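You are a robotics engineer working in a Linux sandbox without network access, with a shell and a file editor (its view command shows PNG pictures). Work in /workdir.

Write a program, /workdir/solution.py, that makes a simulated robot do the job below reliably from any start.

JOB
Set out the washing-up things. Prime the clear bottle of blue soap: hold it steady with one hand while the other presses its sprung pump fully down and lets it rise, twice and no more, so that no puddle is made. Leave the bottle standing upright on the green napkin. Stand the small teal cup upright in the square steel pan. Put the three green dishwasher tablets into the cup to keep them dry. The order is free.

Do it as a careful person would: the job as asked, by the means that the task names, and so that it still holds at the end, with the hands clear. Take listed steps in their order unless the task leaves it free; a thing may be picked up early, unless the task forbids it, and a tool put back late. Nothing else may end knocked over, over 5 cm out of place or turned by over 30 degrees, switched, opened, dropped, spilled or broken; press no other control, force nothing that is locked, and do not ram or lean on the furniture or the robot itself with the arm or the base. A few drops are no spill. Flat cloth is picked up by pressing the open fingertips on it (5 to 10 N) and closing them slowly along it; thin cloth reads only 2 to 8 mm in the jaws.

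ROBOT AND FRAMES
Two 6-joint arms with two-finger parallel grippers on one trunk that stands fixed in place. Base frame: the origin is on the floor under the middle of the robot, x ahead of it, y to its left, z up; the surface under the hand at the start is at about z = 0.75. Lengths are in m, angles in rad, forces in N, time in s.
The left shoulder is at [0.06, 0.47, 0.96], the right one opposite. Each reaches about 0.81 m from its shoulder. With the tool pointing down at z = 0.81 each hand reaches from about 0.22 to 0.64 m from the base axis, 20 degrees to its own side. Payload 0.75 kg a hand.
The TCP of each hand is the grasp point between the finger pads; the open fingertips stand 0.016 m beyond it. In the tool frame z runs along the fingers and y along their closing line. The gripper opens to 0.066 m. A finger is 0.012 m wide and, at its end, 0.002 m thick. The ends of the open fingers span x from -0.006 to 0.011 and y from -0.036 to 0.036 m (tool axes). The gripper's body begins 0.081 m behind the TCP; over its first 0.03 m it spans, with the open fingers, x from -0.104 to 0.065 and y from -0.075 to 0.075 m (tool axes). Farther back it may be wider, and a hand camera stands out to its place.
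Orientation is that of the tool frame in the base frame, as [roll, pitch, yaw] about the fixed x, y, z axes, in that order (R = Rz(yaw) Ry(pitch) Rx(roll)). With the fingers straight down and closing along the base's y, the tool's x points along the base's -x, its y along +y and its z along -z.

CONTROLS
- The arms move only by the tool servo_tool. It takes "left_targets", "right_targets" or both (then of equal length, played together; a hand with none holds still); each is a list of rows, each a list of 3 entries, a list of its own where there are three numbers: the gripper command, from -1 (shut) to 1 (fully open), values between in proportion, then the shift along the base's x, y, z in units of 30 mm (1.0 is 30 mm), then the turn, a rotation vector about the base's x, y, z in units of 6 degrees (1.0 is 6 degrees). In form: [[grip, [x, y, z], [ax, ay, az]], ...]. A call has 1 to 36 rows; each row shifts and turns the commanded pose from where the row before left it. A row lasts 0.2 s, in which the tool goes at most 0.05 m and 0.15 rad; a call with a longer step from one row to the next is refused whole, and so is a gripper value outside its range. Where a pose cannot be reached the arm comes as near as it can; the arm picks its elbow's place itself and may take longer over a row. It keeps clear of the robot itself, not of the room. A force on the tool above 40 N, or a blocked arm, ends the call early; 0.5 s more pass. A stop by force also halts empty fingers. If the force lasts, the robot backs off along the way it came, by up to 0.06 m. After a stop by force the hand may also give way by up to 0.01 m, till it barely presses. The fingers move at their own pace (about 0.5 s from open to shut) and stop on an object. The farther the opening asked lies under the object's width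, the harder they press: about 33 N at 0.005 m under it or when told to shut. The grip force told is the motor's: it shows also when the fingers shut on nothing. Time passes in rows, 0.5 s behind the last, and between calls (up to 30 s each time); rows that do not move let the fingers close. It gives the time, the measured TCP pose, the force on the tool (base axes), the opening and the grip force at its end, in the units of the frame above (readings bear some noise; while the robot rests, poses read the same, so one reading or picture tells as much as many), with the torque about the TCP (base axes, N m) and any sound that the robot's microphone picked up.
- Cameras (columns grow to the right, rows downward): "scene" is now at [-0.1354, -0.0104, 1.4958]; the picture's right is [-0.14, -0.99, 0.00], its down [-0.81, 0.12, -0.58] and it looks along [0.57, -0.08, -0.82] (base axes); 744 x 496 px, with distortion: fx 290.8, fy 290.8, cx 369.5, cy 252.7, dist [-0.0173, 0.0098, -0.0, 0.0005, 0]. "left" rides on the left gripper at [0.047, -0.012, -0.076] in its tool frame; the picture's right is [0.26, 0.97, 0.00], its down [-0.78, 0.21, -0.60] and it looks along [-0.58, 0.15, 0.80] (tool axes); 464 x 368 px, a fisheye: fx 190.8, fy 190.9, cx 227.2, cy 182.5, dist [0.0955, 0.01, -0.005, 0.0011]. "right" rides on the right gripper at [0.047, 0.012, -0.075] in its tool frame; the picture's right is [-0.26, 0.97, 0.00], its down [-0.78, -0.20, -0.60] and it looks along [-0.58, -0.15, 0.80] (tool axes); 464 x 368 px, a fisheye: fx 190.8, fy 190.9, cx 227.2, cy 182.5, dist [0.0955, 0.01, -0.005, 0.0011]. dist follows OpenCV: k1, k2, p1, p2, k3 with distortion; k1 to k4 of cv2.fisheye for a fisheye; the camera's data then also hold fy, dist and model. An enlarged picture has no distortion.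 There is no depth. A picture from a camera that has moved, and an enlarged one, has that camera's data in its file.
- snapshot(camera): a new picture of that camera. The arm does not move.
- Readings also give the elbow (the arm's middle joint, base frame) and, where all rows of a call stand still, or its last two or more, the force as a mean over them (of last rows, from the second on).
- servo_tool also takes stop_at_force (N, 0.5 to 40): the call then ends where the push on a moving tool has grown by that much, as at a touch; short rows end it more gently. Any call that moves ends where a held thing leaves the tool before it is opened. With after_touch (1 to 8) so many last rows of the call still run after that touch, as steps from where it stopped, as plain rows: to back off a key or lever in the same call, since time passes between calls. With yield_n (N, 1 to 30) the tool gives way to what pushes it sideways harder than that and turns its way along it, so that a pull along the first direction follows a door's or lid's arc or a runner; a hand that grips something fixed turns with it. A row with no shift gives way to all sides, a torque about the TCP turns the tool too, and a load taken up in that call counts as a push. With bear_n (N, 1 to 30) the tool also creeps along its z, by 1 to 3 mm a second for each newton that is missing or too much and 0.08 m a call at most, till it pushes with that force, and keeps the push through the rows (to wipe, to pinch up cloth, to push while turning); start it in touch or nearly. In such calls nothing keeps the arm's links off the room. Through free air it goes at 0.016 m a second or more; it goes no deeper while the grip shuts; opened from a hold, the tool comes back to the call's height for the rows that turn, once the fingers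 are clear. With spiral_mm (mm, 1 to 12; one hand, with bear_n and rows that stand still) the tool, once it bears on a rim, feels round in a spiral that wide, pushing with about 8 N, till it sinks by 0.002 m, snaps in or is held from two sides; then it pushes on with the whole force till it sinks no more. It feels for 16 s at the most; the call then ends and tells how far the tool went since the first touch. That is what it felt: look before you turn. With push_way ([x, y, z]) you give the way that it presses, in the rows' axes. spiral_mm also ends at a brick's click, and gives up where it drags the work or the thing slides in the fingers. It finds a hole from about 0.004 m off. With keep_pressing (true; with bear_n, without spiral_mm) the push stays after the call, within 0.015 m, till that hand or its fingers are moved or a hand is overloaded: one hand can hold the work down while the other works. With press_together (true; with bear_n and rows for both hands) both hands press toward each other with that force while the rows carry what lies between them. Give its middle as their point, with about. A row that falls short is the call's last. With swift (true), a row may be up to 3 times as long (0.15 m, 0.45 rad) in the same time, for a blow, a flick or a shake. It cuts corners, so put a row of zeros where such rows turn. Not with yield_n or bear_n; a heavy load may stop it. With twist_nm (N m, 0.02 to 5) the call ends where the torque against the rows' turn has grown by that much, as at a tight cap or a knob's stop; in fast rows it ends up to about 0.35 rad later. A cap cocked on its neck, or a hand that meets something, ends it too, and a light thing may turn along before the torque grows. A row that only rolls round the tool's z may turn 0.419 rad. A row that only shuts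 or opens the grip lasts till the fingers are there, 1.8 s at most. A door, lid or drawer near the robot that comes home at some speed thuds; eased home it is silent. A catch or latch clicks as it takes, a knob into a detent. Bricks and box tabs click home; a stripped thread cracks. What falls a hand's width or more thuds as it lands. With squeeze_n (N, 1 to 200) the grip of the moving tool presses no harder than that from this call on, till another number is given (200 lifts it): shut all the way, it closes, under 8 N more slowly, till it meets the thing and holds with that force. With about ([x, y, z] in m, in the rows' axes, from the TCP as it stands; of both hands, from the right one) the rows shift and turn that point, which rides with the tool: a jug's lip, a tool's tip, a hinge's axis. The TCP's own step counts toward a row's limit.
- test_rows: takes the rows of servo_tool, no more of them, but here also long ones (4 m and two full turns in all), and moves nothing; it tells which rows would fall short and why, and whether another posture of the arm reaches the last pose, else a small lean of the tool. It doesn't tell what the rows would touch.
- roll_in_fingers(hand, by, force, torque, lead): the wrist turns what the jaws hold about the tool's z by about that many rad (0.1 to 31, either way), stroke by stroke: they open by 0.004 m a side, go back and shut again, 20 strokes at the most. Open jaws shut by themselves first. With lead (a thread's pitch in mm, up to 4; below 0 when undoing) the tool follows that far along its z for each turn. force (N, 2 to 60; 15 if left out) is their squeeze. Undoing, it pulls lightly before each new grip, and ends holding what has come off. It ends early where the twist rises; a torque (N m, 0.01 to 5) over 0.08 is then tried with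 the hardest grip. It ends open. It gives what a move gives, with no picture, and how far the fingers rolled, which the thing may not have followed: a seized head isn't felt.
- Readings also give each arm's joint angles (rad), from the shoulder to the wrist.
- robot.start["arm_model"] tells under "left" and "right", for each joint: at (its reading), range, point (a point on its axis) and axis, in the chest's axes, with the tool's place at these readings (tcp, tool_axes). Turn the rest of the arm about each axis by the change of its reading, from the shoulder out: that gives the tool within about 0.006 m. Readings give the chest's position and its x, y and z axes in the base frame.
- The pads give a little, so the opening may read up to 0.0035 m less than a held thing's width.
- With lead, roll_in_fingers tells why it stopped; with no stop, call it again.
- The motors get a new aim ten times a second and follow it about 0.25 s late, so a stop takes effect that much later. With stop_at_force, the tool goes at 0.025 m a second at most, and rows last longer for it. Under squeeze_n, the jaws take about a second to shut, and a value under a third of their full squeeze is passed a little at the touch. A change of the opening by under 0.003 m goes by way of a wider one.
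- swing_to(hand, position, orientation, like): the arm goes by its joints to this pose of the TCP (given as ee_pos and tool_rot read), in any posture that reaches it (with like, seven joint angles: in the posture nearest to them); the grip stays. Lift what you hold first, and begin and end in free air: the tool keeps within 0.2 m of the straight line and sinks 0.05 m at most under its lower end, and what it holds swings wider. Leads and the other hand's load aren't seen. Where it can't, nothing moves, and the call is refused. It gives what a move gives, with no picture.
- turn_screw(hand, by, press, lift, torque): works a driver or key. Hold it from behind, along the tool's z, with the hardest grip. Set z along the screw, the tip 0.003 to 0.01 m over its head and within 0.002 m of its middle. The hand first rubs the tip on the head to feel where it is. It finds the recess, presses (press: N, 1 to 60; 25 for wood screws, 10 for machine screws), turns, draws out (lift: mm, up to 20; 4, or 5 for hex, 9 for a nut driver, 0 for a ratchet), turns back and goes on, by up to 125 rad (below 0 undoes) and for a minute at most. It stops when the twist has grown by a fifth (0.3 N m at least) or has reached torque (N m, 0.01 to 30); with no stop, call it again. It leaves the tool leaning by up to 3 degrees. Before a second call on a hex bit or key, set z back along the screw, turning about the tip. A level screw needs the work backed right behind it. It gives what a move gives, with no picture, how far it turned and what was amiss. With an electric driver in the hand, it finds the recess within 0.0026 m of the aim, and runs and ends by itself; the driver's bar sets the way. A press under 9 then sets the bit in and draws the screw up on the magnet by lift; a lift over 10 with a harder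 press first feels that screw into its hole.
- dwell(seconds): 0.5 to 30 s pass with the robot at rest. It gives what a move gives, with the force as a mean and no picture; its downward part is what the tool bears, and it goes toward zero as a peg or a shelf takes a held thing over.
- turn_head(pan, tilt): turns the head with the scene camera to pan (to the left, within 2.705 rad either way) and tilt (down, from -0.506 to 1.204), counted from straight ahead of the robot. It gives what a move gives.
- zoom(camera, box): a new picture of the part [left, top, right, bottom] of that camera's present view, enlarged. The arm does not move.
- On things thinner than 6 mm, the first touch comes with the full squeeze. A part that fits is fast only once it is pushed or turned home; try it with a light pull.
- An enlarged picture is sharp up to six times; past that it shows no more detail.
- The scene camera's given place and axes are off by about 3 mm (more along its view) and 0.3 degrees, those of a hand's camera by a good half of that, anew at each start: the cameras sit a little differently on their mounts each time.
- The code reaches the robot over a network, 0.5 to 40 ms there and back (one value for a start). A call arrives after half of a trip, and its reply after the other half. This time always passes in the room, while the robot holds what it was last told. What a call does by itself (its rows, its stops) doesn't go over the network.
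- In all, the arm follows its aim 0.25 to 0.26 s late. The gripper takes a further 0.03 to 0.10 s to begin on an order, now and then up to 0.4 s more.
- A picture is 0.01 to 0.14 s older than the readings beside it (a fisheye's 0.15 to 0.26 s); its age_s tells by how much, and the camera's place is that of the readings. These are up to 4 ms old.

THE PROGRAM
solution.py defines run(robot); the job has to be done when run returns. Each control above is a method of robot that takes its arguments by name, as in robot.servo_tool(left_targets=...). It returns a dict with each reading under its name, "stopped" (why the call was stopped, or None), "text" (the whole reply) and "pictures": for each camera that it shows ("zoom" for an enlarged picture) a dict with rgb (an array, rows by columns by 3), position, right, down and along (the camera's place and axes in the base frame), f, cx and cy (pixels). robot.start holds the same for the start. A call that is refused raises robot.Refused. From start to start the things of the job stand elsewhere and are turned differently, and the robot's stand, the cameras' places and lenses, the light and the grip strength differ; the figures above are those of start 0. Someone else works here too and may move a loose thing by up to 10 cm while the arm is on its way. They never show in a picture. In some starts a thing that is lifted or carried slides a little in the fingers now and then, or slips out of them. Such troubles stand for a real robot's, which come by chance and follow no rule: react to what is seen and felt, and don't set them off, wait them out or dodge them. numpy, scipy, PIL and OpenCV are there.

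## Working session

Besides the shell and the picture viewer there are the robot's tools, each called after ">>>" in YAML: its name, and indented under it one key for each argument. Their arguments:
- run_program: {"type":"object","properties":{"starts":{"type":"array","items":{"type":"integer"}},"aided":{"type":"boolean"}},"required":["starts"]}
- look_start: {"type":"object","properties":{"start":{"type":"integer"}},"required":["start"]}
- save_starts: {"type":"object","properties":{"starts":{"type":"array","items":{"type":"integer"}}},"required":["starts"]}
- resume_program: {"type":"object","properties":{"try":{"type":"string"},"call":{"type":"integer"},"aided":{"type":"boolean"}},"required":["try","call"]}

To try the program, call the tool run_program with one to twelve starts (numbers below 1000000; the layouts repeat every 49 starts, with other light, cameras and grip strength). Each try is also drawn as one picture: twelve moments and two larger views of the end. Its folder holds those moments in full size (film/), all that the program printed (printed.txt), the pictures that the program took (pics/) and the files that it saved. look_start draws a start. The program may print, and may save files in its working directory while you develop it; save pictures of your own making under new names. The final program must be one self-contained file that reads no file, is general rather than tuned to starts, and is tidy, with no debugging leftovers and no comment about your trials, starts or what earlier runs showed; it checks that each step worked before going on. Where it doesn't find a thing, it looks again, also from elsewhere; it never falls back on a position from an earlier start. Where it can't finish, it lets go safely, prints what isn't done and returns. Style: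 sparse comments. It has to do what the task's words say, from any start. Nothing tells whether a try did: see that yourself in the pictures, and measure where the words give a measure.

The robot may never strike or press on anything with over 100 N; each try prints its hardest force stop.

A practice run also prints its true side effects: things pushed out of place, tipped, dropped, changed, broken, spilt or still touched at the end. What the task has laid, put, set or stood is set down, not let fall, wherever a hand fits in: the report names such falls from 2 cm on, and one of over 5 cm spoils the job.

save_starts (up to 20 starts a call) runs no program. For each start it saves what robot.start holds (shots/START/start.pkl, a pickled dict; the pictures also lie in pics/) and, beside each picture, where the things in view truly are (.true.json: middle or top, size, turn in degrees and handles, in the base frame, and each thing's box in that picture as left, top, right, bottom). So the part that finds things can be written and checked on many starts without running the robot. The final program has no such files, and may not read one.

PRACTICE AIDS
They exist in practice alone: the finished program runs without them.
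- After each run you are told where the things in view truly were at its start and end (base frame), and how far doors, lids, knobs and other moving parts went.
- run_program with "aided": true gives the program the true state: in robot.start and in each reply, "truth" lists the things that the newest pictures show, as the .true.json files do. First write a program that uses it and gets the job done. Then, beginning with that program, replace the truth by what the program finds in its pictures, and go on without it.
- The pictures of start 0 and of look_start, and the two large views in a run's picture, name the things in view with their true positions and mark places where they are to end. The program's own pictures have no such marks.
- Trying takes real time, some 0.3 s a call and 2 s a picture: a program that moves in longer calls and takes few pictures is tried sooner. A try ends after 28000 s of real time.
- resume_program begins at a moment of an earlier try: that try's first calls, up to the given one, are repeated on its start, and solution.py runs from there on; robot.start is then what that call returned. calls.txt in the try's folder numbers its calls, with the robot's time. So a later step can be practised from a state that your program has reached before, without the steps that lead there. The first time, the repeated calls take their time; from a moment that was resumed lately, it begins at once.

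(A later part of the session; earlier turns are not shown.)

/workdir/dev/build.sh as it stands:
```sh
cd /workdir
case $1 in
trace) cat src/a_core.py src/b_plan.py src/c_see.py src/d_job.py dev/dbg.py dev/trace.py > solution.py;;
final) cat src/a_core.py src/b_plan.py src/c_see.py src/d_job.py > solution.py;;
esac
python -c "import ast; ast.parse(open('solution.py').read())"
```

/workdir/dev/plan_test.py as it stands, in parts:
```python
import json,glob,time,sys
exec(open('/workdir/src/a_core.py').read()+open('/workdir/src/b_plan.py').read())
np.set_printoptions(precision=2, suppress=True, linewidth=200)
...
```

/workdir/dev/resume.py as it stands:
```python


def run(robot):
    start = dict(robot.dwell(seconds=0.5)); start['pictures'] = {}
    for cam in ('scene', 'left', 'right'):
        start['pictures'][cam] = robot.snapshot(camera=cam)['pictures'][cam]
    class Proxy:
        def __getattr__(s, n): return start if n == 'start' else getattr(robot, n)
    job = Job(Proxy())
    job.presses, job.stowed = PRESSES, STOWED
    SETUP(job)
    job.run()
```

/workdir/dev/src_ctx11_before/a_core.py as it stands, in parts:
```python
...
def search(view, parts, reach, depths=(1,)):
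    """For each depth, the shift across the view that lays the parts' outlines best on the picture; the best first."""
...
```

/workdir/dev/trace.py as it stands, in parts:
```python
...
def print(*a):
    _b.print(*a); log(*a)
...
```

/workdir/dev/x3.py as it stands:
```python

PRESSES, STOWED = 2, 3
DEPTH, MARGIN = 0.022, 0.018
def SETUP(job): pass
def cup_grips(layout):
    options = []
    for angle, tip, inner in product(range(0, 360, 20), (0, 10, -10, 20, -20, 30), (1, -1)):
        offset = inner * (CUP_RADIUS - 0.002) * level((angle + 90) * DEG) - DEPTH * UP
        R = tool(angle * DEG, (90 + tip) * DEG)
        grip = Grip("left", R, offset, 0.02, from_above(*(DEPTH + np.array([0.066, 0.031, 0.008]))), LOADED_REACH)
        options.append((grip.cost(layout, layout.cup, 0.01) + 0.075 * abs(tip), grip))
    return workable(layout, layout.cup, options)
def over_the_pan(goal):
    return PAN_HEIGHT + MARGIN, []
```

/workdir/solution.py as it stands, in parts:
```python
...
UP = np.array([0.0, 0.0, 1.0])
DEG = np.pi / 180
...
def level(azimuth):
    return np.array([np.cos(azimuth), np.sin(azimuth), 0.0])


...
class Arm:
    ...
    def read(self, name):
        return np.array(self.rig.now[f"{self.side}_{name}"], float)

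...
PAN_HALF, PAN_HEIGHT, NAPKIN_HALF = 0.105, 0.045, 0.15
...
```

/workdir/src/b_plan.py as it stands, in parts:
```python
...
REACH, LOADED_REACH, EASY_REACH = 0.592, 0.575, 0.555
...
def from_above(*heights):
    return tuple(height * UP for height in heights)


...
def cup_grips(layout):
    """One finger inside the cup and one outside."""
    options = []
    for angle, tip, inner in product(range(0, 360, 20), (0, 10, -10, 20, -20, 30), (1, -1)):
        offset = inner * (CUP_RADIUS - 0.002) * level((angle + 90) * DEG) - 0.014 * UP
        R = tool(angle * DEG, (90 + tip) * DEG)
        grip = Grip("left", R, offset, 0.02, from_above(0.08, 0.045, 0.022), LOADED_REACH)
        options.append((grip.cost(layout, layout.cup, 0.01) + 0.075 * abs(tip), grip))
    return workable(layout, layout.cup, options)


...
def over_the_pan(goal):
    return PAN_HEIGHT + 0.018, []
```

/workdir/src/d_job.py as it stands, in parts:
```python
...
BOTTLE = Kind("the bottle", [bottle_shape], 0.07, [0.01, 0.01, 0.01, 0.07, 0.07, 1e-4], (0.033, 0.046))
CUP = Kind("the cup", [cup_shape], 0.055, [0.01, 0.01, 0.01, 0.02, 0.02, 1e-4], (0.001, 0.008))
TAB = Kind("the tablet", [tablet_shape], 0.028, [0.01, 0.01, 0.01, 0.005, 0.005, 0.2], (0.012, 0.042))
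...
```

>>> resume_program:
  try: "098_start5023"
  call: 243
  aided: true

```text
start 5023: the program ran to its end; ended at 289 s after 36 calls; force stops 0; side effects: none; picture: runs/105_start5023/film.png
truly, at the start (base frame, m): hand soap bottle middle [0.431, 0.033, 0.828], turned -92.0 degrees; hand soap pump middle [0.427, 0.033, 0.928], slid to -0.0 (shut 0.0, open 0.013); green napkin middle [0.52, -0.21, 0.75], its own corners [[0.647, -0.041, 0.75], [0.35, -0.083, 0.75], [0.392, -0.38, 0.75], [0.689, -0.338, 0.75]], 100% lying open; brush cup middle [0.4, 0.3, 0.788], turned 180.0 degrees; cakepan top [0.55, 0.19, 0.754], turned 180.0 degrees; dishwasher tablet middle [0.33, 0.093, 0.758], turned -27.0 degrees; dishwasher tablet middle [0.26, 0.143, 0.758], turned -127.0 degrees; dishwasher tablet middle [0.345, 0.166, 0.758], turned 82.0 degrees; bunch of keys middle [0.4, -0.23, 0.754], turned -150.0 degrees; cake pan middle [0.55, 0.19, 0.772], turned 180.0 degrees
truly, at the end (base frame, m): hand soap bottle middle [0.514, -0.21, 0.829], turned 11.0 degrees; hand soap pump middle [0.514, -0.214, 0.929], slid to -0.0 (shut 0.0, open 0.013); green napkin middle [0.52, -0.21, 0.75], its own corners [[0.647, -0.041, 0.75], [0.35, -0.083, 0.75], [0.392, -0.379, 0.75], [0.689, -0.338, 0.75]], 100% lying open; brush cup middle [0.532, 0.199, 0.792], turned 179.0 degrees; cakepan top [0.55, 0.19, 0.754], turned 180.0 degrees; dishwasher tablet middle [0.534, 0.203, 0.798], turned -35.0 degrees; bunch of keys middle [0.4, -0.23, 0.754], turned -150.0 degrees
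truly, parts that move: hand soap pump slides from 0 (shut) to 13 (open) mm: -0 at the start, -0 to 13 on the way, -0 at the end
Done.
```

```bash
cd /workdir; cat runs/105_start5023/trace.txt | cut -c1-260 | tail -n +11;  grep -n "^CARRY.*cup\|^SURVEY" runs/037_start1044/trace.txt runs/047_start2041/trace.txt | cut -c1-120 | grep CARRY; tail -62 runs/080_start4024/calls.txt | tr '\n' ';'; echo; tail -62 runs/085_start4032/calls.txt | tr '\n' ';'
```

```text
 l go c13 off [-0.4  0.7 -0.2] w 19.7 | 
  FINAL cup err [-0.4  0.   0.6] q 0.99 pitch 87 stretch 0.348
 l jaws[0.0] c15 p [374.7 318.7 815.5] w 4.5 g 32.4 F [ 0.9 -1.5  6.2] | cup 397 301 750 t0; tab 397 301 754 t0; tab 397 305 786 t0; tab 395 301 770 t0
 l go c16 off [ 3.3 -0.5  1.2] w 4.4 | cup 402 305 813 t1; tab 401 305 817 t1; tab 401 308 850 t1; tab 399 304 833 t1
  HOVER off [ 3.3 -0.5  1.2] stretch 0.367 dt 1.5
  d005 INHAND cup [-1.9  2.8  1.2] lean [0.6 0.5] q 0.99 cup 402 305 813 t2; tab 399 304 834 t1
 l go c19 off [ 1.8 -1.7  0.5] w 4.2 | cup 537 199 802 t5; tab 540 203 840 t5; tab 538 199 824 t5
  HOVER off [ 1.8 -1.7  0.5] stretch 0.532 dt 3.8
  d006 INHAND cup [-4.2  1.6 -7.1] lean [-0.8  0.4] q 0.51 tab 536 199 808 t5
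 l press[2.0, 2.6] c23 p [511.5 216.9 832.2] w 4.2 g 32.5 F [ 1.  -0.4  6.1] | cup 534 199 753 t3; tab 537 203 790 t3
 l jaws[0.02] c24 p [509.9 217.8 829. ] w 20.2 g 0.1 F [-12.    7.5   1.5] | cup 533 198 754 t0; tab 535 202 790 t0
 l rise[0.008] c27 p [505.1 220.4 842.4] w 20.2 g 0.1 F [-1.5  1.1 -9.2] | cup 532 199 754 t0; tab 534 203 790 t0
 l go c28 off [ 4.7 -2.1  4.8] w 20.2 | 
 l go c29 off [1.6 2.3 0.6] w 20.2 | 
SURVEY s007 {'bot': '514 -217 282', 'cup': '534 194 0', 'pan': '551 185 -0', 'nap': '519 -217 8'} [] [([398.3, -244.9], 41)] gap -183.7
   truth bot 514 -210 750 t0; pump 0.0; nap 520 -210 1.00; cup 532 199 754 t0; tab 534 203 790 t0; key 400 -230 748 t4
Done.
runs/037_start1044/trace.txt:234:CARRY t=259 call 255 the cup left lift 0.063 to [525.1 159. ] turn -0
runs/037_start1044/trace.txt:252:CARRY t=278 call 274 the cup left lift 0.063 to [512.9 167.3] turn -0
runs/047_start2041/trace.txt:240:CARRY t=256 call 263 the cup left lift 0.063 to [535.1 194.4] turn 0
runs/047_start2041/trace.txt:258:CARRY t=275 call 282 the cup left lift 0.063 to [535.2 194.2] turn 0
228 264.5 s swing_to;229 265.4 s swing_to;230 266.4 s servo_tool;231 266.4 s zoom;232 267.3 s servo_tool;233 267.3 s zoom;234 268.3 s servo_tool;235 268.3 s zoom;236 269.2 s servo_tool;237 269.2 s zoom;238 270.2 s servo_tool;239 272.0 s servo_tool;240 273.1 s servo_tool;241 274.4 s servo_tool;242 275.3 s servo_tool;243 276.9 s swing_to;244 276.9 s zoom;245 282.4 s servo_tool;246 283.8 s swing_to;247 285.2 s swing_to;248 285.9 s servo_tool;249 285.9 s zoom;250 287.2 s servo_tool;251 287.2 s zoom;252 288.2 s servo_tool;253 288.2 s zoom;254 289.6 s servo_tool;255 290.5 s servo_tool;256 292.0 s servo_tool;257 292.9 s servo_tool;258 294.0 s servo_tool;259 295.3 s servo_tool;260 296.7 s swing_to;261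 298.0 s swing_to;262 298.1 s zoom;263 302.6 s servo_tool;264 303.9 s swing_to;265 305.1 s swing_to;266 306.0 s servo_tool;267 306.0 s zoom;268 307.2 s servo_tool;269 307.2 s zoom;270 308.4 s servo_tool;271 308.4 s zoom;272 309.6 s servo_tool;273 310.5 s servo_tool;274 312.0 s servo_tool;275 313.9 s servo_tool;276 314.6 s servo_tool;277 317.1 s servo_tool;278 317.1 s zoom;279 319.4 s servo_tool;280 322.5 s servo_tool;281 323.9 s servo_tool;282 325.0 s servo_tool;283 326.2 s servo_tool;284 327.3 s servo_tool;285 328.4 s servo_tool;286 329.9 s servo_tool;287 331.3 s swing_to;288 332.6 s swing_to;289 332.6 s zoom;
197 205.5 s servo_tool;198 205.5 s zoom;199 206.5 s servo_tool;200 206.5 s zoom;201 207.5 s servo_tool;202 207.5 s zoom;203 208.5 s servo_tool;204 208.5 s zoom;205 209.4 s servo_tool;206 210.4 s servo_tool;207 211.3 s servo_tool;208 212.6 s servo_tool;209 213.5 s servo_tool;210 215.2 s swing_to;211 215.2 s zoom;212 219.0 s servo_tool;213 220.3 s swing_to;214 221.6 s swing_to;215 222.3 s servo_tool;216 222.3 s zoom;217 223.6 s servo_tool;218 223.6 s zoom;219 224.7 s servo_tool;220 224.7 s zoom;221 225.9 s servo_tool;222 226.8 s servo_tool;223 228.4 s servo_tool;224 229.3 s servo_tool;225 230.4 s servo_tool;226 231.7 s servo_tool;227 233.1 s swing_to;228 234.4 s swing_to;229 234.5 s zoom;230 238.5 s servo_tool;231 239.8 s swing_to;232 241.1 s swing_to;233 242.0 s servo_tool;234 242.0 s zoom;235 243.2 s servo_tool;236 243.3 s zoom;237 244.4 s servo_tool;238 244.5 s zoom;239 245.6 s servo_tool;240 246.6 s servo_tool;241 248.1 s servo_tool;242 250.2 s servo_tool;243 250.9 s servo_tool;244 253.2 s servo_tool;245 254.0 s servo_tool;246 254.0 s zoom;247 256.0 s servo_tool;248 259.1 s servo_tool;249 260.1 s servo_tool;250 261.2 s servo_tool;251 262.3 s servo_tool;252 263.4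 s servo_tool;253 264.6 s servo_tool;254 265.8 s servo_tool;255 267.2 s swing_to;256 268.5 s swing_to;257 269.8 s swing_to;258 269.9 s zoom;
```

```bash
cd /workdir; grep -h "SLIDE" runs/*/trace.txt | wc -l; for f in $(grep -l SLIDE runs/*/trace.txt); do python - "$f" <<'EOF'
import re,sys
z=[]
for l in open(sys.argv[1]):
    m=re.search(r'SLIDE \[([^\]]*)\]',l)
    if m:
        v=[float(x) for x in m.group(1).split()]
        z.append(v[-1])
    elif 'SLIDE' in l:
        try: z.append(float(l.split()[1]))
        except: pass
    if l.startswith('CARRY') and 'bottle' in l: z.append('|')
nums=[x for x in z if x!='|' and x==x]
if nums and max(nums)>5: print(sys.argv[1][5:19],' '.join(str(round(x)) if x!='|' and x==x else str(x) for x in z)[:150])
EOF
done; grep -l "held thing left" runs/*/printed.txt | wc -l; ls -d runs/*/ | wc -l
```

```text
469
055_start2069/ | -3 18 22 23 23 23 22 19
056_start2069/ | -3 21 19 18 18 18 19 nan | -2 -3 -2 -3 | -4 -4 -4 -4
075_start3119/ | 12 12 | -3 | -6 -5 -5 -5
076_start2069/ | -3 20 19 | -4 -3 -4 -5 | -4 -4 -4 -4
091_start4040/ 2 8 7 nan 2 8 7 nan
094_start4040/ 2 6 4 1 0 -1 2 6 4 1 0 -1
096_start3137/ | -4 -4 -4 -4 7
096_start3138/ | -3 -3 -3 -3 9
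096_start3139/ | -2 -2 -2 -2 12 13
096_start3142/ | -2 -2 -2 -2 8 6
096_start3143/ | -1 -1 -1 -1 9 9
096_start3144/ | -2 -3 -2 16 | -3 -3 -4 -4 9
096_start3145/ | -1 -1 -1 0 13
13
275
```

```bash
cd /workdir; sed -i 's/^DEPTH, MARGIN = .*/DEPTH, MARGIN = 0.034, 0.03/' dev/x3.py
cat >> dev/x3.py <<'EOF'
CUP = CUP._replace(widths=(0.001, 0.013))
EOF
sh dev/build.sh trace; cat dev/resume.py dev/x3.py >> solution.py
```

```text
(no output)
```

>>> resume_program:
  try: "098_start5023"
  call: 243
  aided: true

```text
start 5023: the program ran to its end; ended at 291 s after 35 calls; force stops 0; side effects: none; picture: runs/106_start5023/film.png
truly, at the start (base frame, m): hand soap bottle middle [0.431, 0.033, 0.828], turned -92.0 degrees; hand soap pump middle [0.427, 0.033, 0.928], slid to -0.0 (shut 0.0, open 0.013); green napkin middle [0.52, -0.21, 0.75], its own corners [[0.647, -0.041, 0.75], [0.35, -0.083, 0.75], [0.392, -0.38, 0.75], [0.689, -0.338, 0.75]], 100% lying open; brush cup middle [0.4, 0.3, 0.788], turned 180.0 degrees; cakepan top [0.55, 0.19, 0.754], turned 180.0 degrees; dishwasher tablet middle [0.33, 0.093, 0.758], turned -27.0 degrees; dishwasher tablet middle [0.26, 0.143, 0.758], turned -127.0 degrees; dishwasher tablet middle [0.345, 0.166, 0.758], turned 82.0 degrees; bunch of keys middle [0.4, -0.23, 0.754], turned -150.0 degrees; cake pan middle [0.55, 0.19, 0.772], turned 180.0 degrees
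truly, at the end (base frame, m): hand soap bottle middle [0.514, -0.21, 0.829], turned 11.0 degrees; hand soap pump middle [0.514, -0.214, 0.929], slid to -0.0 (shut 0.0, open 0.013); green napkin middle [0.52, -0.21, 0.75], its own corners [[0.647, -0.041, 0.75], [0.35, -0.083, 0.75], [0.392, -0.379, 0.75], [0.689, -0.338, 0.75]], 100% lying open; brush cup middle [0.536, 0.202, 0.792], turned -176.0 degrees; cakepan top [0.55, 0.19, 0.754], turned 180.0 degrees; dishwasher tablet middle [0.535, 0.203, 0.798], turned -31.0 degrees; bunch of keys middle [0.4, -0.23, 0.754], turned -150.0 degrees
truly, parts that move: hand soap pump slides from 0 (shut) to 13 (open) mm: -0 at the start, -0 to -0 on the way, -0 at the end
Done.
```

>>> resume_program:
  try: "101_start5024"
  call: 264
  aided: true

```text
start 5024: the program ran to its end; ended at 324 s after 38 calls; force stops 0; side effects: none; picture: runs/107_start5024/film.png
truly, at the start (base frame, m): hand soap bottle middle [0.385, -0.003, 0.828], turned 60.0 degrees; hand soap pump middle [0.388, -0.005, 0.928], slid to -0.0 (shut 0.0, open 0.013); green napkin middle [0.57, -0.26, 0.75], its own corners [[0.697, -0.091, 0.75], [0.4, -0.133, 0.75], [0.442, -0.429, 0.75], [0.739, -0.388, 0.75]], 100% lying open; brush cup middle [0.45, 0.25, 0.788], turned 180.0 degrees; cakepan top [0.6, 0.14, 0.754], turned -180.0 degrees; dishwasher tablet middle [0.464, 0.133, 0.758], turned 122.0 degrees; dishwasher tablet middle [0.415, 0.086, 0.758], turned -87.0 degrees; dishwasher tablet middle [0.544, 0.007, 0.758], turned -87.0 degrees; bunch of keys middle [0.45, -0.28, 0.754], turned -150.0 degrees
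truly, at the end (base frame, m): hand soap bottle middle [0.581, -0.254, 0.829], turned -31.0 degrees; hand soap pump middle [0.579, -0.257, 0.929], slid to -0.0 (shut 0.0, open 0.013); green napkin middle [0.57, -0.26, 0.75], its own corners [[0.697, -0.091, 0.75], [0.4, -0.133, 0.75], [0.442, -0.429, 0.75], [0.739, -0.388, 0.75]], 100% lying open; brush cup middle [0.567, 0.163, 0.792], turned -133.0 degrees; cakepan top [0.6, 0.14, 0.754], turned 180.0 degrees; dishwasher tablet middle [0.569, 0.167, 0.798], turned -127.0 degrees; bunch of keys middle [0.45, -0.28, 0.754], turned -150.0 degrees
truly, parts that move: hand soap pump slides from 0 (shut) to 13 (open) mm: -0 at the start, -0 to -0 on the way, -0 at the end
Done.
```

>>> resume_program:
  try: "047_start2041"
  call: 262
  aided: true

```text
start 2041: the program ran to its end; ended at 311 s after 54 calls; force stops 0; side effects: none; picture: runs/108_start2041/film.png
truly, at the start (base frame, m): hand soap bottle middle [0.553, 0.022, 0.828], turned -65.0 degrees; hand soap pump middle [0.549, 0.02, 0.928], slid to -0.0 (shut 0.0, open 0.013); green napkin middle [0.52, -0.21, 0.75], its own corners [[0.647, -0.041, 0.75], [0.35, -0.083, 0.75], [0.392, -0.38, 0.75], [0.689, -0.338, 0.75]], 100% lying open; brush cup middle [0.4, 0.3, 0.788], turned 180.0 degrees; cakepan top [0.55, 0.19, 0.754], turned 180.0 degrees; dishwasher tablet middle [0.365, 0.179, 0.758], turned -96.0 degrees; dishwasher tablet middle [0.256, 0.115, 0.758], turned -26.0 degrees; dishwasher tablet middle [0.365, 0.058, 0.758], turned -86.0 degrees; cake pan middle [0.55, 0.19, 0.772], turned 180.0 degrees
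truly, at the end (base frame, m): hand soap bottle middle [0.505, -0.202, 0.829], turned 17.0 degrees; hand soap pump middle [0.507, -0.206, 0.929], slid to -0.0 (shut 0.0, open 0.013); green napkin middle [0.521, -0.219, 0.751], its own corners [[0.64, -0.051, 0.75], [0.384, -0.093, 0.75], [0.387, -0.378, 0.75], [0.685, -0.345, 0.75]], 98% lying open; brush cup middle [0.533, 0.192, 0.792], turned 151.0 degrees; dishwasher tablet middle [0.537, 0.192, 0.798], turned -50.0 degrees; bunch of keys middle [0.401, -0.231, 0.754], turned -151.0 degrees
truly, parts that move: hand soap pump slides from 0 (shut) to 13 (open) mm: -0 at the start, -0 to 13 on the way, -0 at the end
Looking again: the cup is not in the fingers.
Done.
```

```bash
cd /workdir; for r in runs/10[678]_*; do echo == $r; cat $r/trace.txt | cut -c1-200 | tail -n +11 | grep -v "SURVEY\|truth\|HOVER\|l go c2[89]"; done
```

```text
== runs/106_start5023
 l go c12 off [ 4.  -2.2 11.5] w 18.9 | cup 405 296 750 t0; tab 406 295 753 t1; tab 407 300 784 t3; tab 403 295 769 t2
  FINAL cup err [-1.9 -0.1 10.1] q 0.90 pitch 86 stretch 0.353
 l jaws[0.0] c14 p [388.9 319.8 816.2] w 2.2 g 33.1 F [ 3.3 -2.5 24.8] | tab 404 300 785 t22; tab 403 293 769 t5
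 l go c16 off [-1.  -0.1 -0.1] w 2.1 | cup 398 305 804 t4; tab 396 306 842 t4; tab 396 302 826 t4
  d005 INHAND cup [ -1.8   3.5 -14.7] lean [0.3 0.2] q 0.95 cup 398 305 805 t4
 l go c19 off [ 0.8 -2.2  0.8] w 2.1 | cup 538 201 802 t4; tab 537 201 840 t4; tab 536 198 824 t4
  d006 INHAND cup [ -2.6   3.5 -18.3] lean [0.2 0.1] q 0.92 
 l press[2.0, 2.6] c23 p [521.7 223.1 831. ] w 2.3 g 33.5 F [-2.3  1.   4.2] | cup 539 201 754 t0; tab 537 202 790 t0
 l jaws[0.02] c24 p [521.9 222.9 831.2] w 20.2 g 0.1 F [-4.4  3.2 -0.6] | cup 539 200 754 t0; tab 538 201 790 t0
 l rise[0.008] c27 p [514.  226.9 844.5] w 20.2 g 0.1 F [-1.3  1.3 -9.1] | cup 536 202 754 t0; tab 535 203 790 t0
Done.
== runs/107_start5024
 l go c13 off [ 1.7 -1.8 10.6] w 19.1 | cup 448 250 750 t0; tab 448 245 785 t1
  FINAL cup err [-3.8 -1.1  8.5] q 0.99 pitch 69 stretch 0.398
 l jaws[0.0] c15 p [422.8 262.1 816.5] w 4.8 g 24.8 F [ 2.9 -0.6 18.9] | cup 449 254 750 t1; tab 451 256 754 t1; tab 448 257 786 t1
 l go c17 off [-0.  -1.7  0.2] w 4.6 | cup 446 255 815 t0; tab 447 257 819 t0; tab 445 258 851 t0
  d005 INHAND cup [-1.5  7.8 -8.8] lean [ 0. -0.] q 0.87 tab 449 258 835 t0
 l go c20 off [-0.2 -2.2 -3.1] w 4.6 | cup 569 158 815 t0; tab 569 162 835 t0; tab 566 159 851 t0
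  d006 INHAND cup [-6.   5.6 -8.1] lean [ 0. -0.] q 0.85 
 l press[2.0, 2.6] c24 p [544.3 153.3 820.6] w 4.6 g 24.8 F [-5.5  1.5  6. ] | cup 568 163 754 t1; tab 565 164 790 t1
 l jaws[0.02] c25 p [544.2 153.  820.7] w 19.6 g 0.1 F [-1.1 -0.6  0.7] | cup 569 163 754 t0; tab 570 167 790 t0
 l rise[0.008] c28 p [538.2 157.2 833.2] w 19.8 g 0.1 F [ 0.1 -1.3 -8.7] | cup 567 163 754 t0; tab 569 167 790 t0
 l go c30 off [ 1.5 -1.8  0.5] w 19.8 | 
Done.
== runs/108_start2041
 l go c12 off [-0.4 -0.7  1.6] w 19.6 | cup 403 295 750 t0; tab 404 292 770 t0; tab 404 294 754 t0; tab 402 290 785 t1
  FINAL cup err [-1.9  4.2  1.3] q 0.88 pitch 88 stretch 0.356
 l jaws[0.0] c14 p [383.9 324.3 806.1] w 2.8 g 25.2 F [ 3.5  0.3 11.4] | cup 399 301 750 t1; tab 398 296 786 t1
 l go c15 off [4.4 0.2 0.9] w 0.0 | cup 382 346 750 t0; tab 383 350 786 t0
Looking again: the cup is not in the fingers.
 l jaws[0.02] c16 p [390.7 327.9 883.1] w 19.9 g 0.1 F [ 1.  -1.5 -7.6] | 
 l rise[0.01] c17 p [390.8 327.8 896.7] w 19.9 g 0.0 F [ 1.   0.1 -8.9] | 
 l go c18 off [3.  0.2 1.8] w 19.9 | 
CARRY t=276 call 20 the cup left lift 0.075 to [535.2 194.2] turn -0
 l jaws[0.02] c21 p [ 282.6  398.4 1094.5] w 19.9 g 0.1 F [ 7.9 -3.9  2.8] | 
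 l go c24 off [-1.  -2.3 -0.2] w 19.9 | 
  d006 see cup jump [-1.6 -0.9 -1.6] lean/yaw [-1.   0.4  0. ]  q 0.92
 l go c26 off [-0.6  2.1  0.4] w 19.9 | tab 382 347 770 t0
  d007 see cup jump [ 0.9  2.2 -1.1] lean/yaw [-1.8  0.8  0. ]  q 1.00
  d008 see cup jump [0.6 1.3 0.5] lean/yaw [-1.7  1.1 -0. ]  q 1.00
 l go c30 off [ 4.4 -1.9 10.9] w 18.8 | cup 385 345 750 t0; tab 387 345 769 t2; tab 388 348 784 t3
  FINAL cup err [ 2.6  1.  10.4] q 0.96 pitch 87 stretch 0.319
 l jaws[0.0] c32 p [356.6 343.5 815.4] w 3.4 g 26.0 F [-6.7  2.4 28.2] | cup 384 337 750 t0; tab 383 339 786 t33
 l go c34 off [ 0.1  0.9 -0.4] w 3.1 | cup 379 345 810 t3; tab 379 346 848 t31
  d009 INHAND cup [-5.2 -3.  -9.8] lean [-0.   0.4] q 0.83 tab 379 346 849 t31
 l go c38 off [ 0.5  4.  -0.6] w 3.1 | cup 535 200 812 t3; tab 538 201 849 t3
  d010 INHAND cup [ -5.2  -2.7 -10.3] lean [0.  0.4] q 0.80 cup 534 200 812 t3
 l press[2.0, 2.6] c42 p [502.3 196.4 820.8] w 3.4 g 25.9 F [ 2.7 -1.4  5.4] | cup 530 191 754 t0; tab 534 192 790 t0
 l jaws[0.02] c43 p [501.7 195.8 820.7] w 20.2 g 0.0 F [-6.7  3.7  2.3] | cup 537 189 754 t0; tab 540 190 790 t0
 l rise[0.008] c45 p [497.1 198.3 827. ] w 20.2 g 0.1 F [-1.1  1.5 -8.5] | cup 533 192 754 t0; tab 537 192 790 t0
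 l go c46 off [5.  0.6 1.6] w 20.2 | 
 l go c47 off [-0.1 -1.1 -0.3] w 20.2 | 
Done.
```

```bash
cd /workdir; python - <<'EOF'
p='src/b_plan.py'; s=open(p).read()
def rep(a,b):
    global s
    assert s.count(a)==1,(a,s.count(a))
    s=s.replace(a,b)
rep('''    """One finger inside the cup and one outside."""''','''    """One finger inside the cup and one outside, as deep as the tablets allow."""''')
rep("level((angle + 90) * DEG) - 0.014 * UP","level((angle + 90) * DEG) - 0.025 * UP")
rep("from_above(0.08, 0.045, 0.022), LOADED_REACH","from_above(0.091, 0.056, 0.033), LOADED_REACH")
rep("return PAN_HEIGHT + 0.018, []","return PAN_HEIGHT + 0.025, []")
open(p,'w').write(s)
EOF
cat > dev/x3.py <<'EOF'

PRESSES, STOWED = 2, 3
def SETUP(job): pass
EOF
sh dev/build.sh trace; cat dev/resume.py dev/x3.py >> solution.py; cat dev/plan_test.py | head -60
```

```text
import json,glob,time,sys
exec(open('/workdir/src/a_core.py').read()+open('/workdir/src/b_plan.py').read())
np.set_printoptions(precision=2, suppress=True, linewidth=200)
def from_truth(items):
    L=Layout()
    for t in items:
        n=t['name']
        if n=='hand soap bottle': L.bottle=pose(at_height(t['centre'],TABLE+COLLAR_Z),t['yaw']*DEG-np.pi/2)
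        if n=='brush cup': L.cup=pose(at_height(t['centre'],t['foot_top_z'][1]))
        if n=='cake pan': L.pan=pose(at_height(t['centre'],TABLE+PAN_HEIGHT),t['yaw']*DEG)
        if n=='green napkin': L.napkin=pose(at_height(t['centre'],TABLE),bearing(np.subtract(t['corners'][1],t['corners'][0])))
        if n=='bunch of keys': L.clutter=[(at_height(np.add(t['centre'],[0,-0.009,0]),TABLE),0.041)]
        if n=='dishwasher tablet' and all(norm(k[:2]-t['centre'][:2])>0.005 for k in L.tablets): L.tablets.append(pose(at_height(t['centre'],t['foot_top_z'][1]),t['yaw']*DEG))
    return L
def layout(s):
    items=[]
    for f in glob.glob(f'/workdir/shots/{s}/pics/*.true.json'):
        d=json.load(open(f)); items+=d if isinstance(d,list) else d.get('things',d)
    L=from_truth(items)
    if L.pan is None: L.pan=pose(at_height(L.napkin[:3]+[0.03,0.4,0],0.795))
    if L.cup is None: L.cup=pose(at_height(L.napkin[:3]+[-0.12,0.51,0],0.825))
    return L
def desc(g,p):
    z=g.R[:,2]; return f"{g.side[0]} d{wrap(bearing(z)-outward(g.side,p[:3]))/DEG:4.0f} p{np.degrees(np.arcsin(-z[2])):3.0f}"
if __name__: pass
```

>>> resume_program:
  try: "098_start5023"
  call: 243
  aided: true

```text
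start 5023: the program ran to its end; ended at 293 s after 36 calls; force stops 0; side effects: none; picture: runs/109_start5023/film.png
truly, at the start (base frame, m): hand soap bottle middle [0.431, 0.033, 0.828], turned -92.0 degrees; hand soap pump middle [0.427, 0.033, 0.928], slid to -0.0 (shut 0.0, open 0.013); green napkin middle [0.52, -0.21, 0.75], its own corners [[0.647, -0.041, 0.75], [0.35, -0.083, 0.75], [0.392, -0.38, 0.75], [0.689, -0.338, 0.75]], 100% lying open; brush cup middle [0.4, 0.3, 0.788], turned 180.0 degrees; cakepan top [0.55, 0.19, 0.754], turned 180.0 degrees; dishwasher tablet middle [0.33, 0.093, 0.758], turned -27.0 degrees; dishwasher tablet middle [0.26, 0.143, 0.758], turned -127.0 degrees; dishwasher tablet middle [0.345, 0.166, 0.758], turned 82.0 degrees; bunch of keys middle [0.4, -0.23, 0.754], turned -150.0 degrees; cake pan middle [0.55, 0.19, 0.772], turned 180.0 degrees
truly, at the end (base frame, m): hand soap bottle middle [0.514, -0.21, 0.829], turned 11.0 degrees; hand soap pump middle [0.514, -0.214, 0.929], slid to -0.0 (shut 0.0, open 0.013); green napkin middle [0.52, -0.21, 0.75], its own corners [[0.647, -0.041, 0.75], [0.35, -0.083, 0.75], [0.392, -0.379, 0.75], [0.689, -0.338, 0.75]], 100% lying open; brush cup middle [0.533, 0.202, 0.792], turned 178.0 degrees; cakepan top [0.55, 0.19, 0.754], turned 180.0 degrees; dishwasher tablet middle [0.537, 0.2, 0.798], turned -23.0 degrees; bunch of keys middle [0.4, -0.23, 0.754], turned -150.0 degrees
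truly, parts that move: hand soap pump slides from 0 (shut) to 13 (open) mm: -0 at the start, -0 to -0 on the way, -0 at the end
Done.
```

>>> resume_program:
  try: "101_start5024"
  call: 264
  aided: true

```text
start 5024: the program ran to its end; ended at 323 s after 37 calls; force stops 0; side effects: none; picture: runs/110_start5024/film.png
truly, at the start (base frame, m): hand soap bottle middle [0.385, -0.003, 0.828], turned 60.0 degrees; hand soap pump middle [0.388, -0.005, 0.928], slid to -0.0 (shut 0.0, open 0.013); green napkin middle [0.57, -0.26, 0.75], its own corners [[0.697, -0.091, 0.75], [0.4, -0.133, 0.75], [0.442, -0.429, 0.75], [0.739, -0.388, 0.75]], 100% lying open; brush cup middle [0.45, 0.25, 0.788], turned 180.0 degrees; cakepan top [0.6, 0.14, 0.754], turned -180.0 degrees; dishwasher tablet middle [0.464, 0.133, 0.758], turned 122.0 degrees; dishwasher tablet middle [0.415, 0.086, 0.758], turned -87.0 degrees; dishwasher tablet middle [0.544, 0.007, 0.758], turned -87.0 degrees; bunch of keys middle [0.45, -0.28, 0.754], turned -150.0 degrees
truly, at the end (base frame, m): hand soap bottle middle [0.581, -0.254, 0.829], turned -31.0 degrees; hand soap pump middle [0.579, -0.257, 0.929], slid to -0.0 (shut 0.0, open 0.013); green napkin middle [0.57, -0.26, 0.75], its own corners [[0.697, -0.091, 0.75], [0.4, -0.133, 0.75], [0.442, -0.429, 0.75], [0.739, -0.388, 0.75]], 100% lying open; brush cup middle [0.57, 0.164, 0.792], turned -129.0 degrees; cakepan top [0.6, 0.14, 0.754], turned -180.0 degrees; dishwasher tablet middle [0.572, 0.168, 0.798], turned -96.0 degrees; bunch of keys middle [0.45, -0.28, 0.754], turned -150.0 degrees
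truly, parts that move: hand soap pump slides from 0 (shut) to 13 (open) mm: -0 at the start, -0 to -0 on the way, -0 at the end
Done.
```

>>> resume_program:
  try: "047_start2041"
  call: 262
  aided: true

```text
start 2041: the program ran to its end; ended at 291 s after 37 calls; force stops 0; side effects: none; picture: runs/111_start2041/film.png
truly, at the start (base frame, m): hand soap bottle middle [0.553, 0.022, 0.828], turned -65.0 degrees; hand soap pump middle [0.549, 0.02, 0.928], slid to -0.0 (shut 0.0, open 0.013); green napkin middle [0.52, -0.21, 0.75], its own corners [[0.647, -0.041, 0.75], [0.35, -0.083, 0.75], [0.392, -0.38, 0.75], [0.689, -0.338, 0.75]], 100% lying open; brush cup middle [0.4, 0.3, 0.788], turned 180.0 degrees; cakepan top [0.55, 0.19, 0.754], turned 180.0 degrees; dishwasher tablet middle [0.365, 0.179, 0.758], turned -96.0 degrees; dishwasher tablet middle [0.256, 0.115, 0.758], turned -26.0 degrees; dishwasher tablet middle [0.365, 0.058, 0.758], turned -86.0 degrees; cake pan middle [0.55, 0.19, 0.772], turned 180.0 degrees
truly, at the end (base frame, m): hand soap bottle middle [0.505, -0.202, 0.829], turned 17.0 degrees; hand soap pump middle [0.507, -0.206, 0.929], slid to -0.0 (shut 0.0, open 0.013); green napkin middle [0.521, -0.219, 0.751], its own corners [[0.64, -0.051, 0.75], [0.384, -0.093, 0.75], [0.387, -0.378, 0.75], [0.685, -0.345, 0.75]], 98% lying open; brush cup middle [0.532, 0.198, 0.792], turned -179.0 degrees; dishwasher tablet middle [0.535, 0.197, 0.798], turned -31.0 degrees; bunch of keys middle [0.401, -0.231, 0.754], turned -151.0 degrees
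truly, parts that move: hand soap pump slides from 0 (shut) to 13 (open) mm: -0 at the start, -0 to -0 on the way, -0 at the end
Done.
```

```bash
cd /workdir; for r in runs/109_* runs/11[01]_*; do echo == $r; cat $r/trace.txt | cut -c1-200 | tail -n +11 | grep -v "SURVEY\|truth\|HOVER\|l go c2[89]\|see cup"; done
```

```text
== runs/109_start5023
 l go c13 off [-1.1  0.6  0.1] w 19.7 | 
  FINAL cup err [-1.8  0.6  0.4] q 0.97 pitch 87 stretch 0.348
 l jaws[0.0] c15 p [373.1 317.9 813.4] w 4.3 g 32.4 F [-4.2  1.5  5.8] | cup 395 301 750 t0; tab 394 303 786 t0; tab 393 300 770 t0
 l go c16 off [ 4.1 -0.3  0.3] w 4.3 | cup 401 304 820 t1; tab 400 306 857 t1; tab 399 303 841 t1
  d005 INHAND cup [-2.2  2.3  1.2] lean [0.3 0.2] q 0.98 cup 401 304 821 t1; tab 399 305 825 t1
 l go c19 off [-0.  -3.2 -2.4] w 4.3 | cup 535 198 821 t1; tab 533 198 825 t1; tab 534 200 857 t1; tab 533 197 841 t1
  d006 INHAND cup [-1.9  2.1  0.9] lean [0.5 0.2] q 0.95 cup 536 198 821 t1; tab 533 198 826 t1; tab 534 200 858 t1; tab 533 197 842 t1
 l press[2.0, 2.6] c23 p [511.9 217.4 818.1] w 4.3 g 33.1 F [ 3.3 -0.7  6.4] | cup 535 201 754 t1; tab 533 203 790 t1
 l jaws[0.02] c24 p [511.9 217.7 817.9] w 20.2 g 0.2 F [-2.7  1.9  3.1] | cup 535 201 754 t0; tab 539 200 790 t0
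 l rise[0.008] c27 p [505.3 220.8 831.4] w 20.3 g 0.0 F [-0.1  0.7 -7.7] | cup 533 202 754 t0; tab 537 200 790 t0
Done.
== runs/110_start5024
 l go c13 off [ 1.  -0.   3.5] w 20.0 | cup 448 250 750 t0; tab 446 251 754 t0; tab 446 247 786 t0
  FINAL cup err [-0.6 -0.8  1. ] q 1.00 pitch 70 stretch 0.398
 l jaws[0.0] c15 p [421.9 266.4 818. ] w 3.9 g 25.3 F [ 4.1 -2.6  9.7] | cup 450 256 749 t3; tab 451 259 754 t3; tab 454 258 787 t3
 l go c16 off [ 3.2 -0.1 -3.8] w 3.9 | cup 451 256 812 t3; tab 453 259 818 t3; tab 455 258 850 t3
  d005 INHAND cup [-1.3  7.3  1.4] lean [-0. -0.] q 0.85 tab 452 260 833 t3
 l go c19 off [ 0.9 -2.4  0. ] w 3.9 | cup 574 158 820 t4; tab 572 162 841 t4; tab 574 161 825 t4; tab 575 162 858 t4
  d006 INHAND cup [-5.2  5.4  1.1] lean [ 0. -0.] q 0.84 
 l press[2.0, 2.6] c23 p [545.4 154.  821.9] w 3.9 g 25.3 F [-3.7  2.6  6.5] | cup 572 163 753 t4; tab 573 167 791 t4
 l jaws[0.02] c24 p [545.5 153.8 822. ] w 19.8 g 0.1 F [-0.9 -0.3  0.5] | cup 573 164 754 t0; tab 574 168 790 t0
 l rise[0.008] c27 p [539.  157.3 833.5] w 19.8 g 0.0 F [ 0.6 -0.5 -9. ] | cup 570 164 754 t0; tab 572 168 790 t0
Done.
== runs/111_start2041
 l go c13 off [-0.4  0.5  0.2] w 19.9 | 
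  FINAL cup err [-0.8  0.4  2.1] q 0.97 pitch 88 stretch 0.353
 l jaws[0.0] c15 p [375.8 317.5 817.2] w 4.5 g 25.7 F [ 2.8 -1.   9.9] | cup 398 300 750 t0; tab 397 300 770 t0; tab 398 300 754 t0; tab 394 299 786 t0
 l go c16 off [ 2.8 -0.1  0. ] w 7.3 | cup 400 306 808 t10; tab 398 307 832 t10; tab 397 309 816 t10; tab 398 304 848 t10
  d005 INHAND cup [-1.8  1.3 -1.2] lean [0.4 0.4] q 0.98 
 l go c20 off [-1.1  0.7 -1.1] w 4.5 | cup 534 202 814 t3; tab 534 199 835 t3; tab 535 205 819 t3; tab 537 201 851 t3
  d006 INHAND cup [-0.9  1.1 -6.9] lean [0.4 0.3] q 0.89 
 l press[2.0, 2.6] c24 p [508.7 215.  827.7] w 4.5 g 26.3 F [ 1.1 -0.2  5.6] | cup 532 197 754 t1; tab 535 196 790 t1
 l jaws[0.02] c25 p [508.2 214.9 826.4] w 20.4 g 0.1 F [-5.4  4.   2.8] | cup 532 198 754 t0; tab 535 197 790 t0
 l rise[0.008] c28 p [502.7 217.9 837.1] w 20.4 g 0.1 F [-0.1  0.1 -7.1] | 
 l go c30 off [-1.2 -4.5  1. ] w 20.4 | 
Done.
```

```bash
cd /workdir; sed -i 's/1e-4\], (0.001, 0.008))/1e-4], (0.001, 0.012))/' src/d_job.py; grep -n "^CUP = " src/d_job.py; sh dev/build.sh final; awk 'length>120' solution.py; cp solution.py dev/final_112.py
```

```text
7:CUP = Kind("the cup", [cup_shape], 0.055, [0.01, 0.01, 0.01, 0.02, 0.02, 1e-4], (0.001, 0.012))
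```

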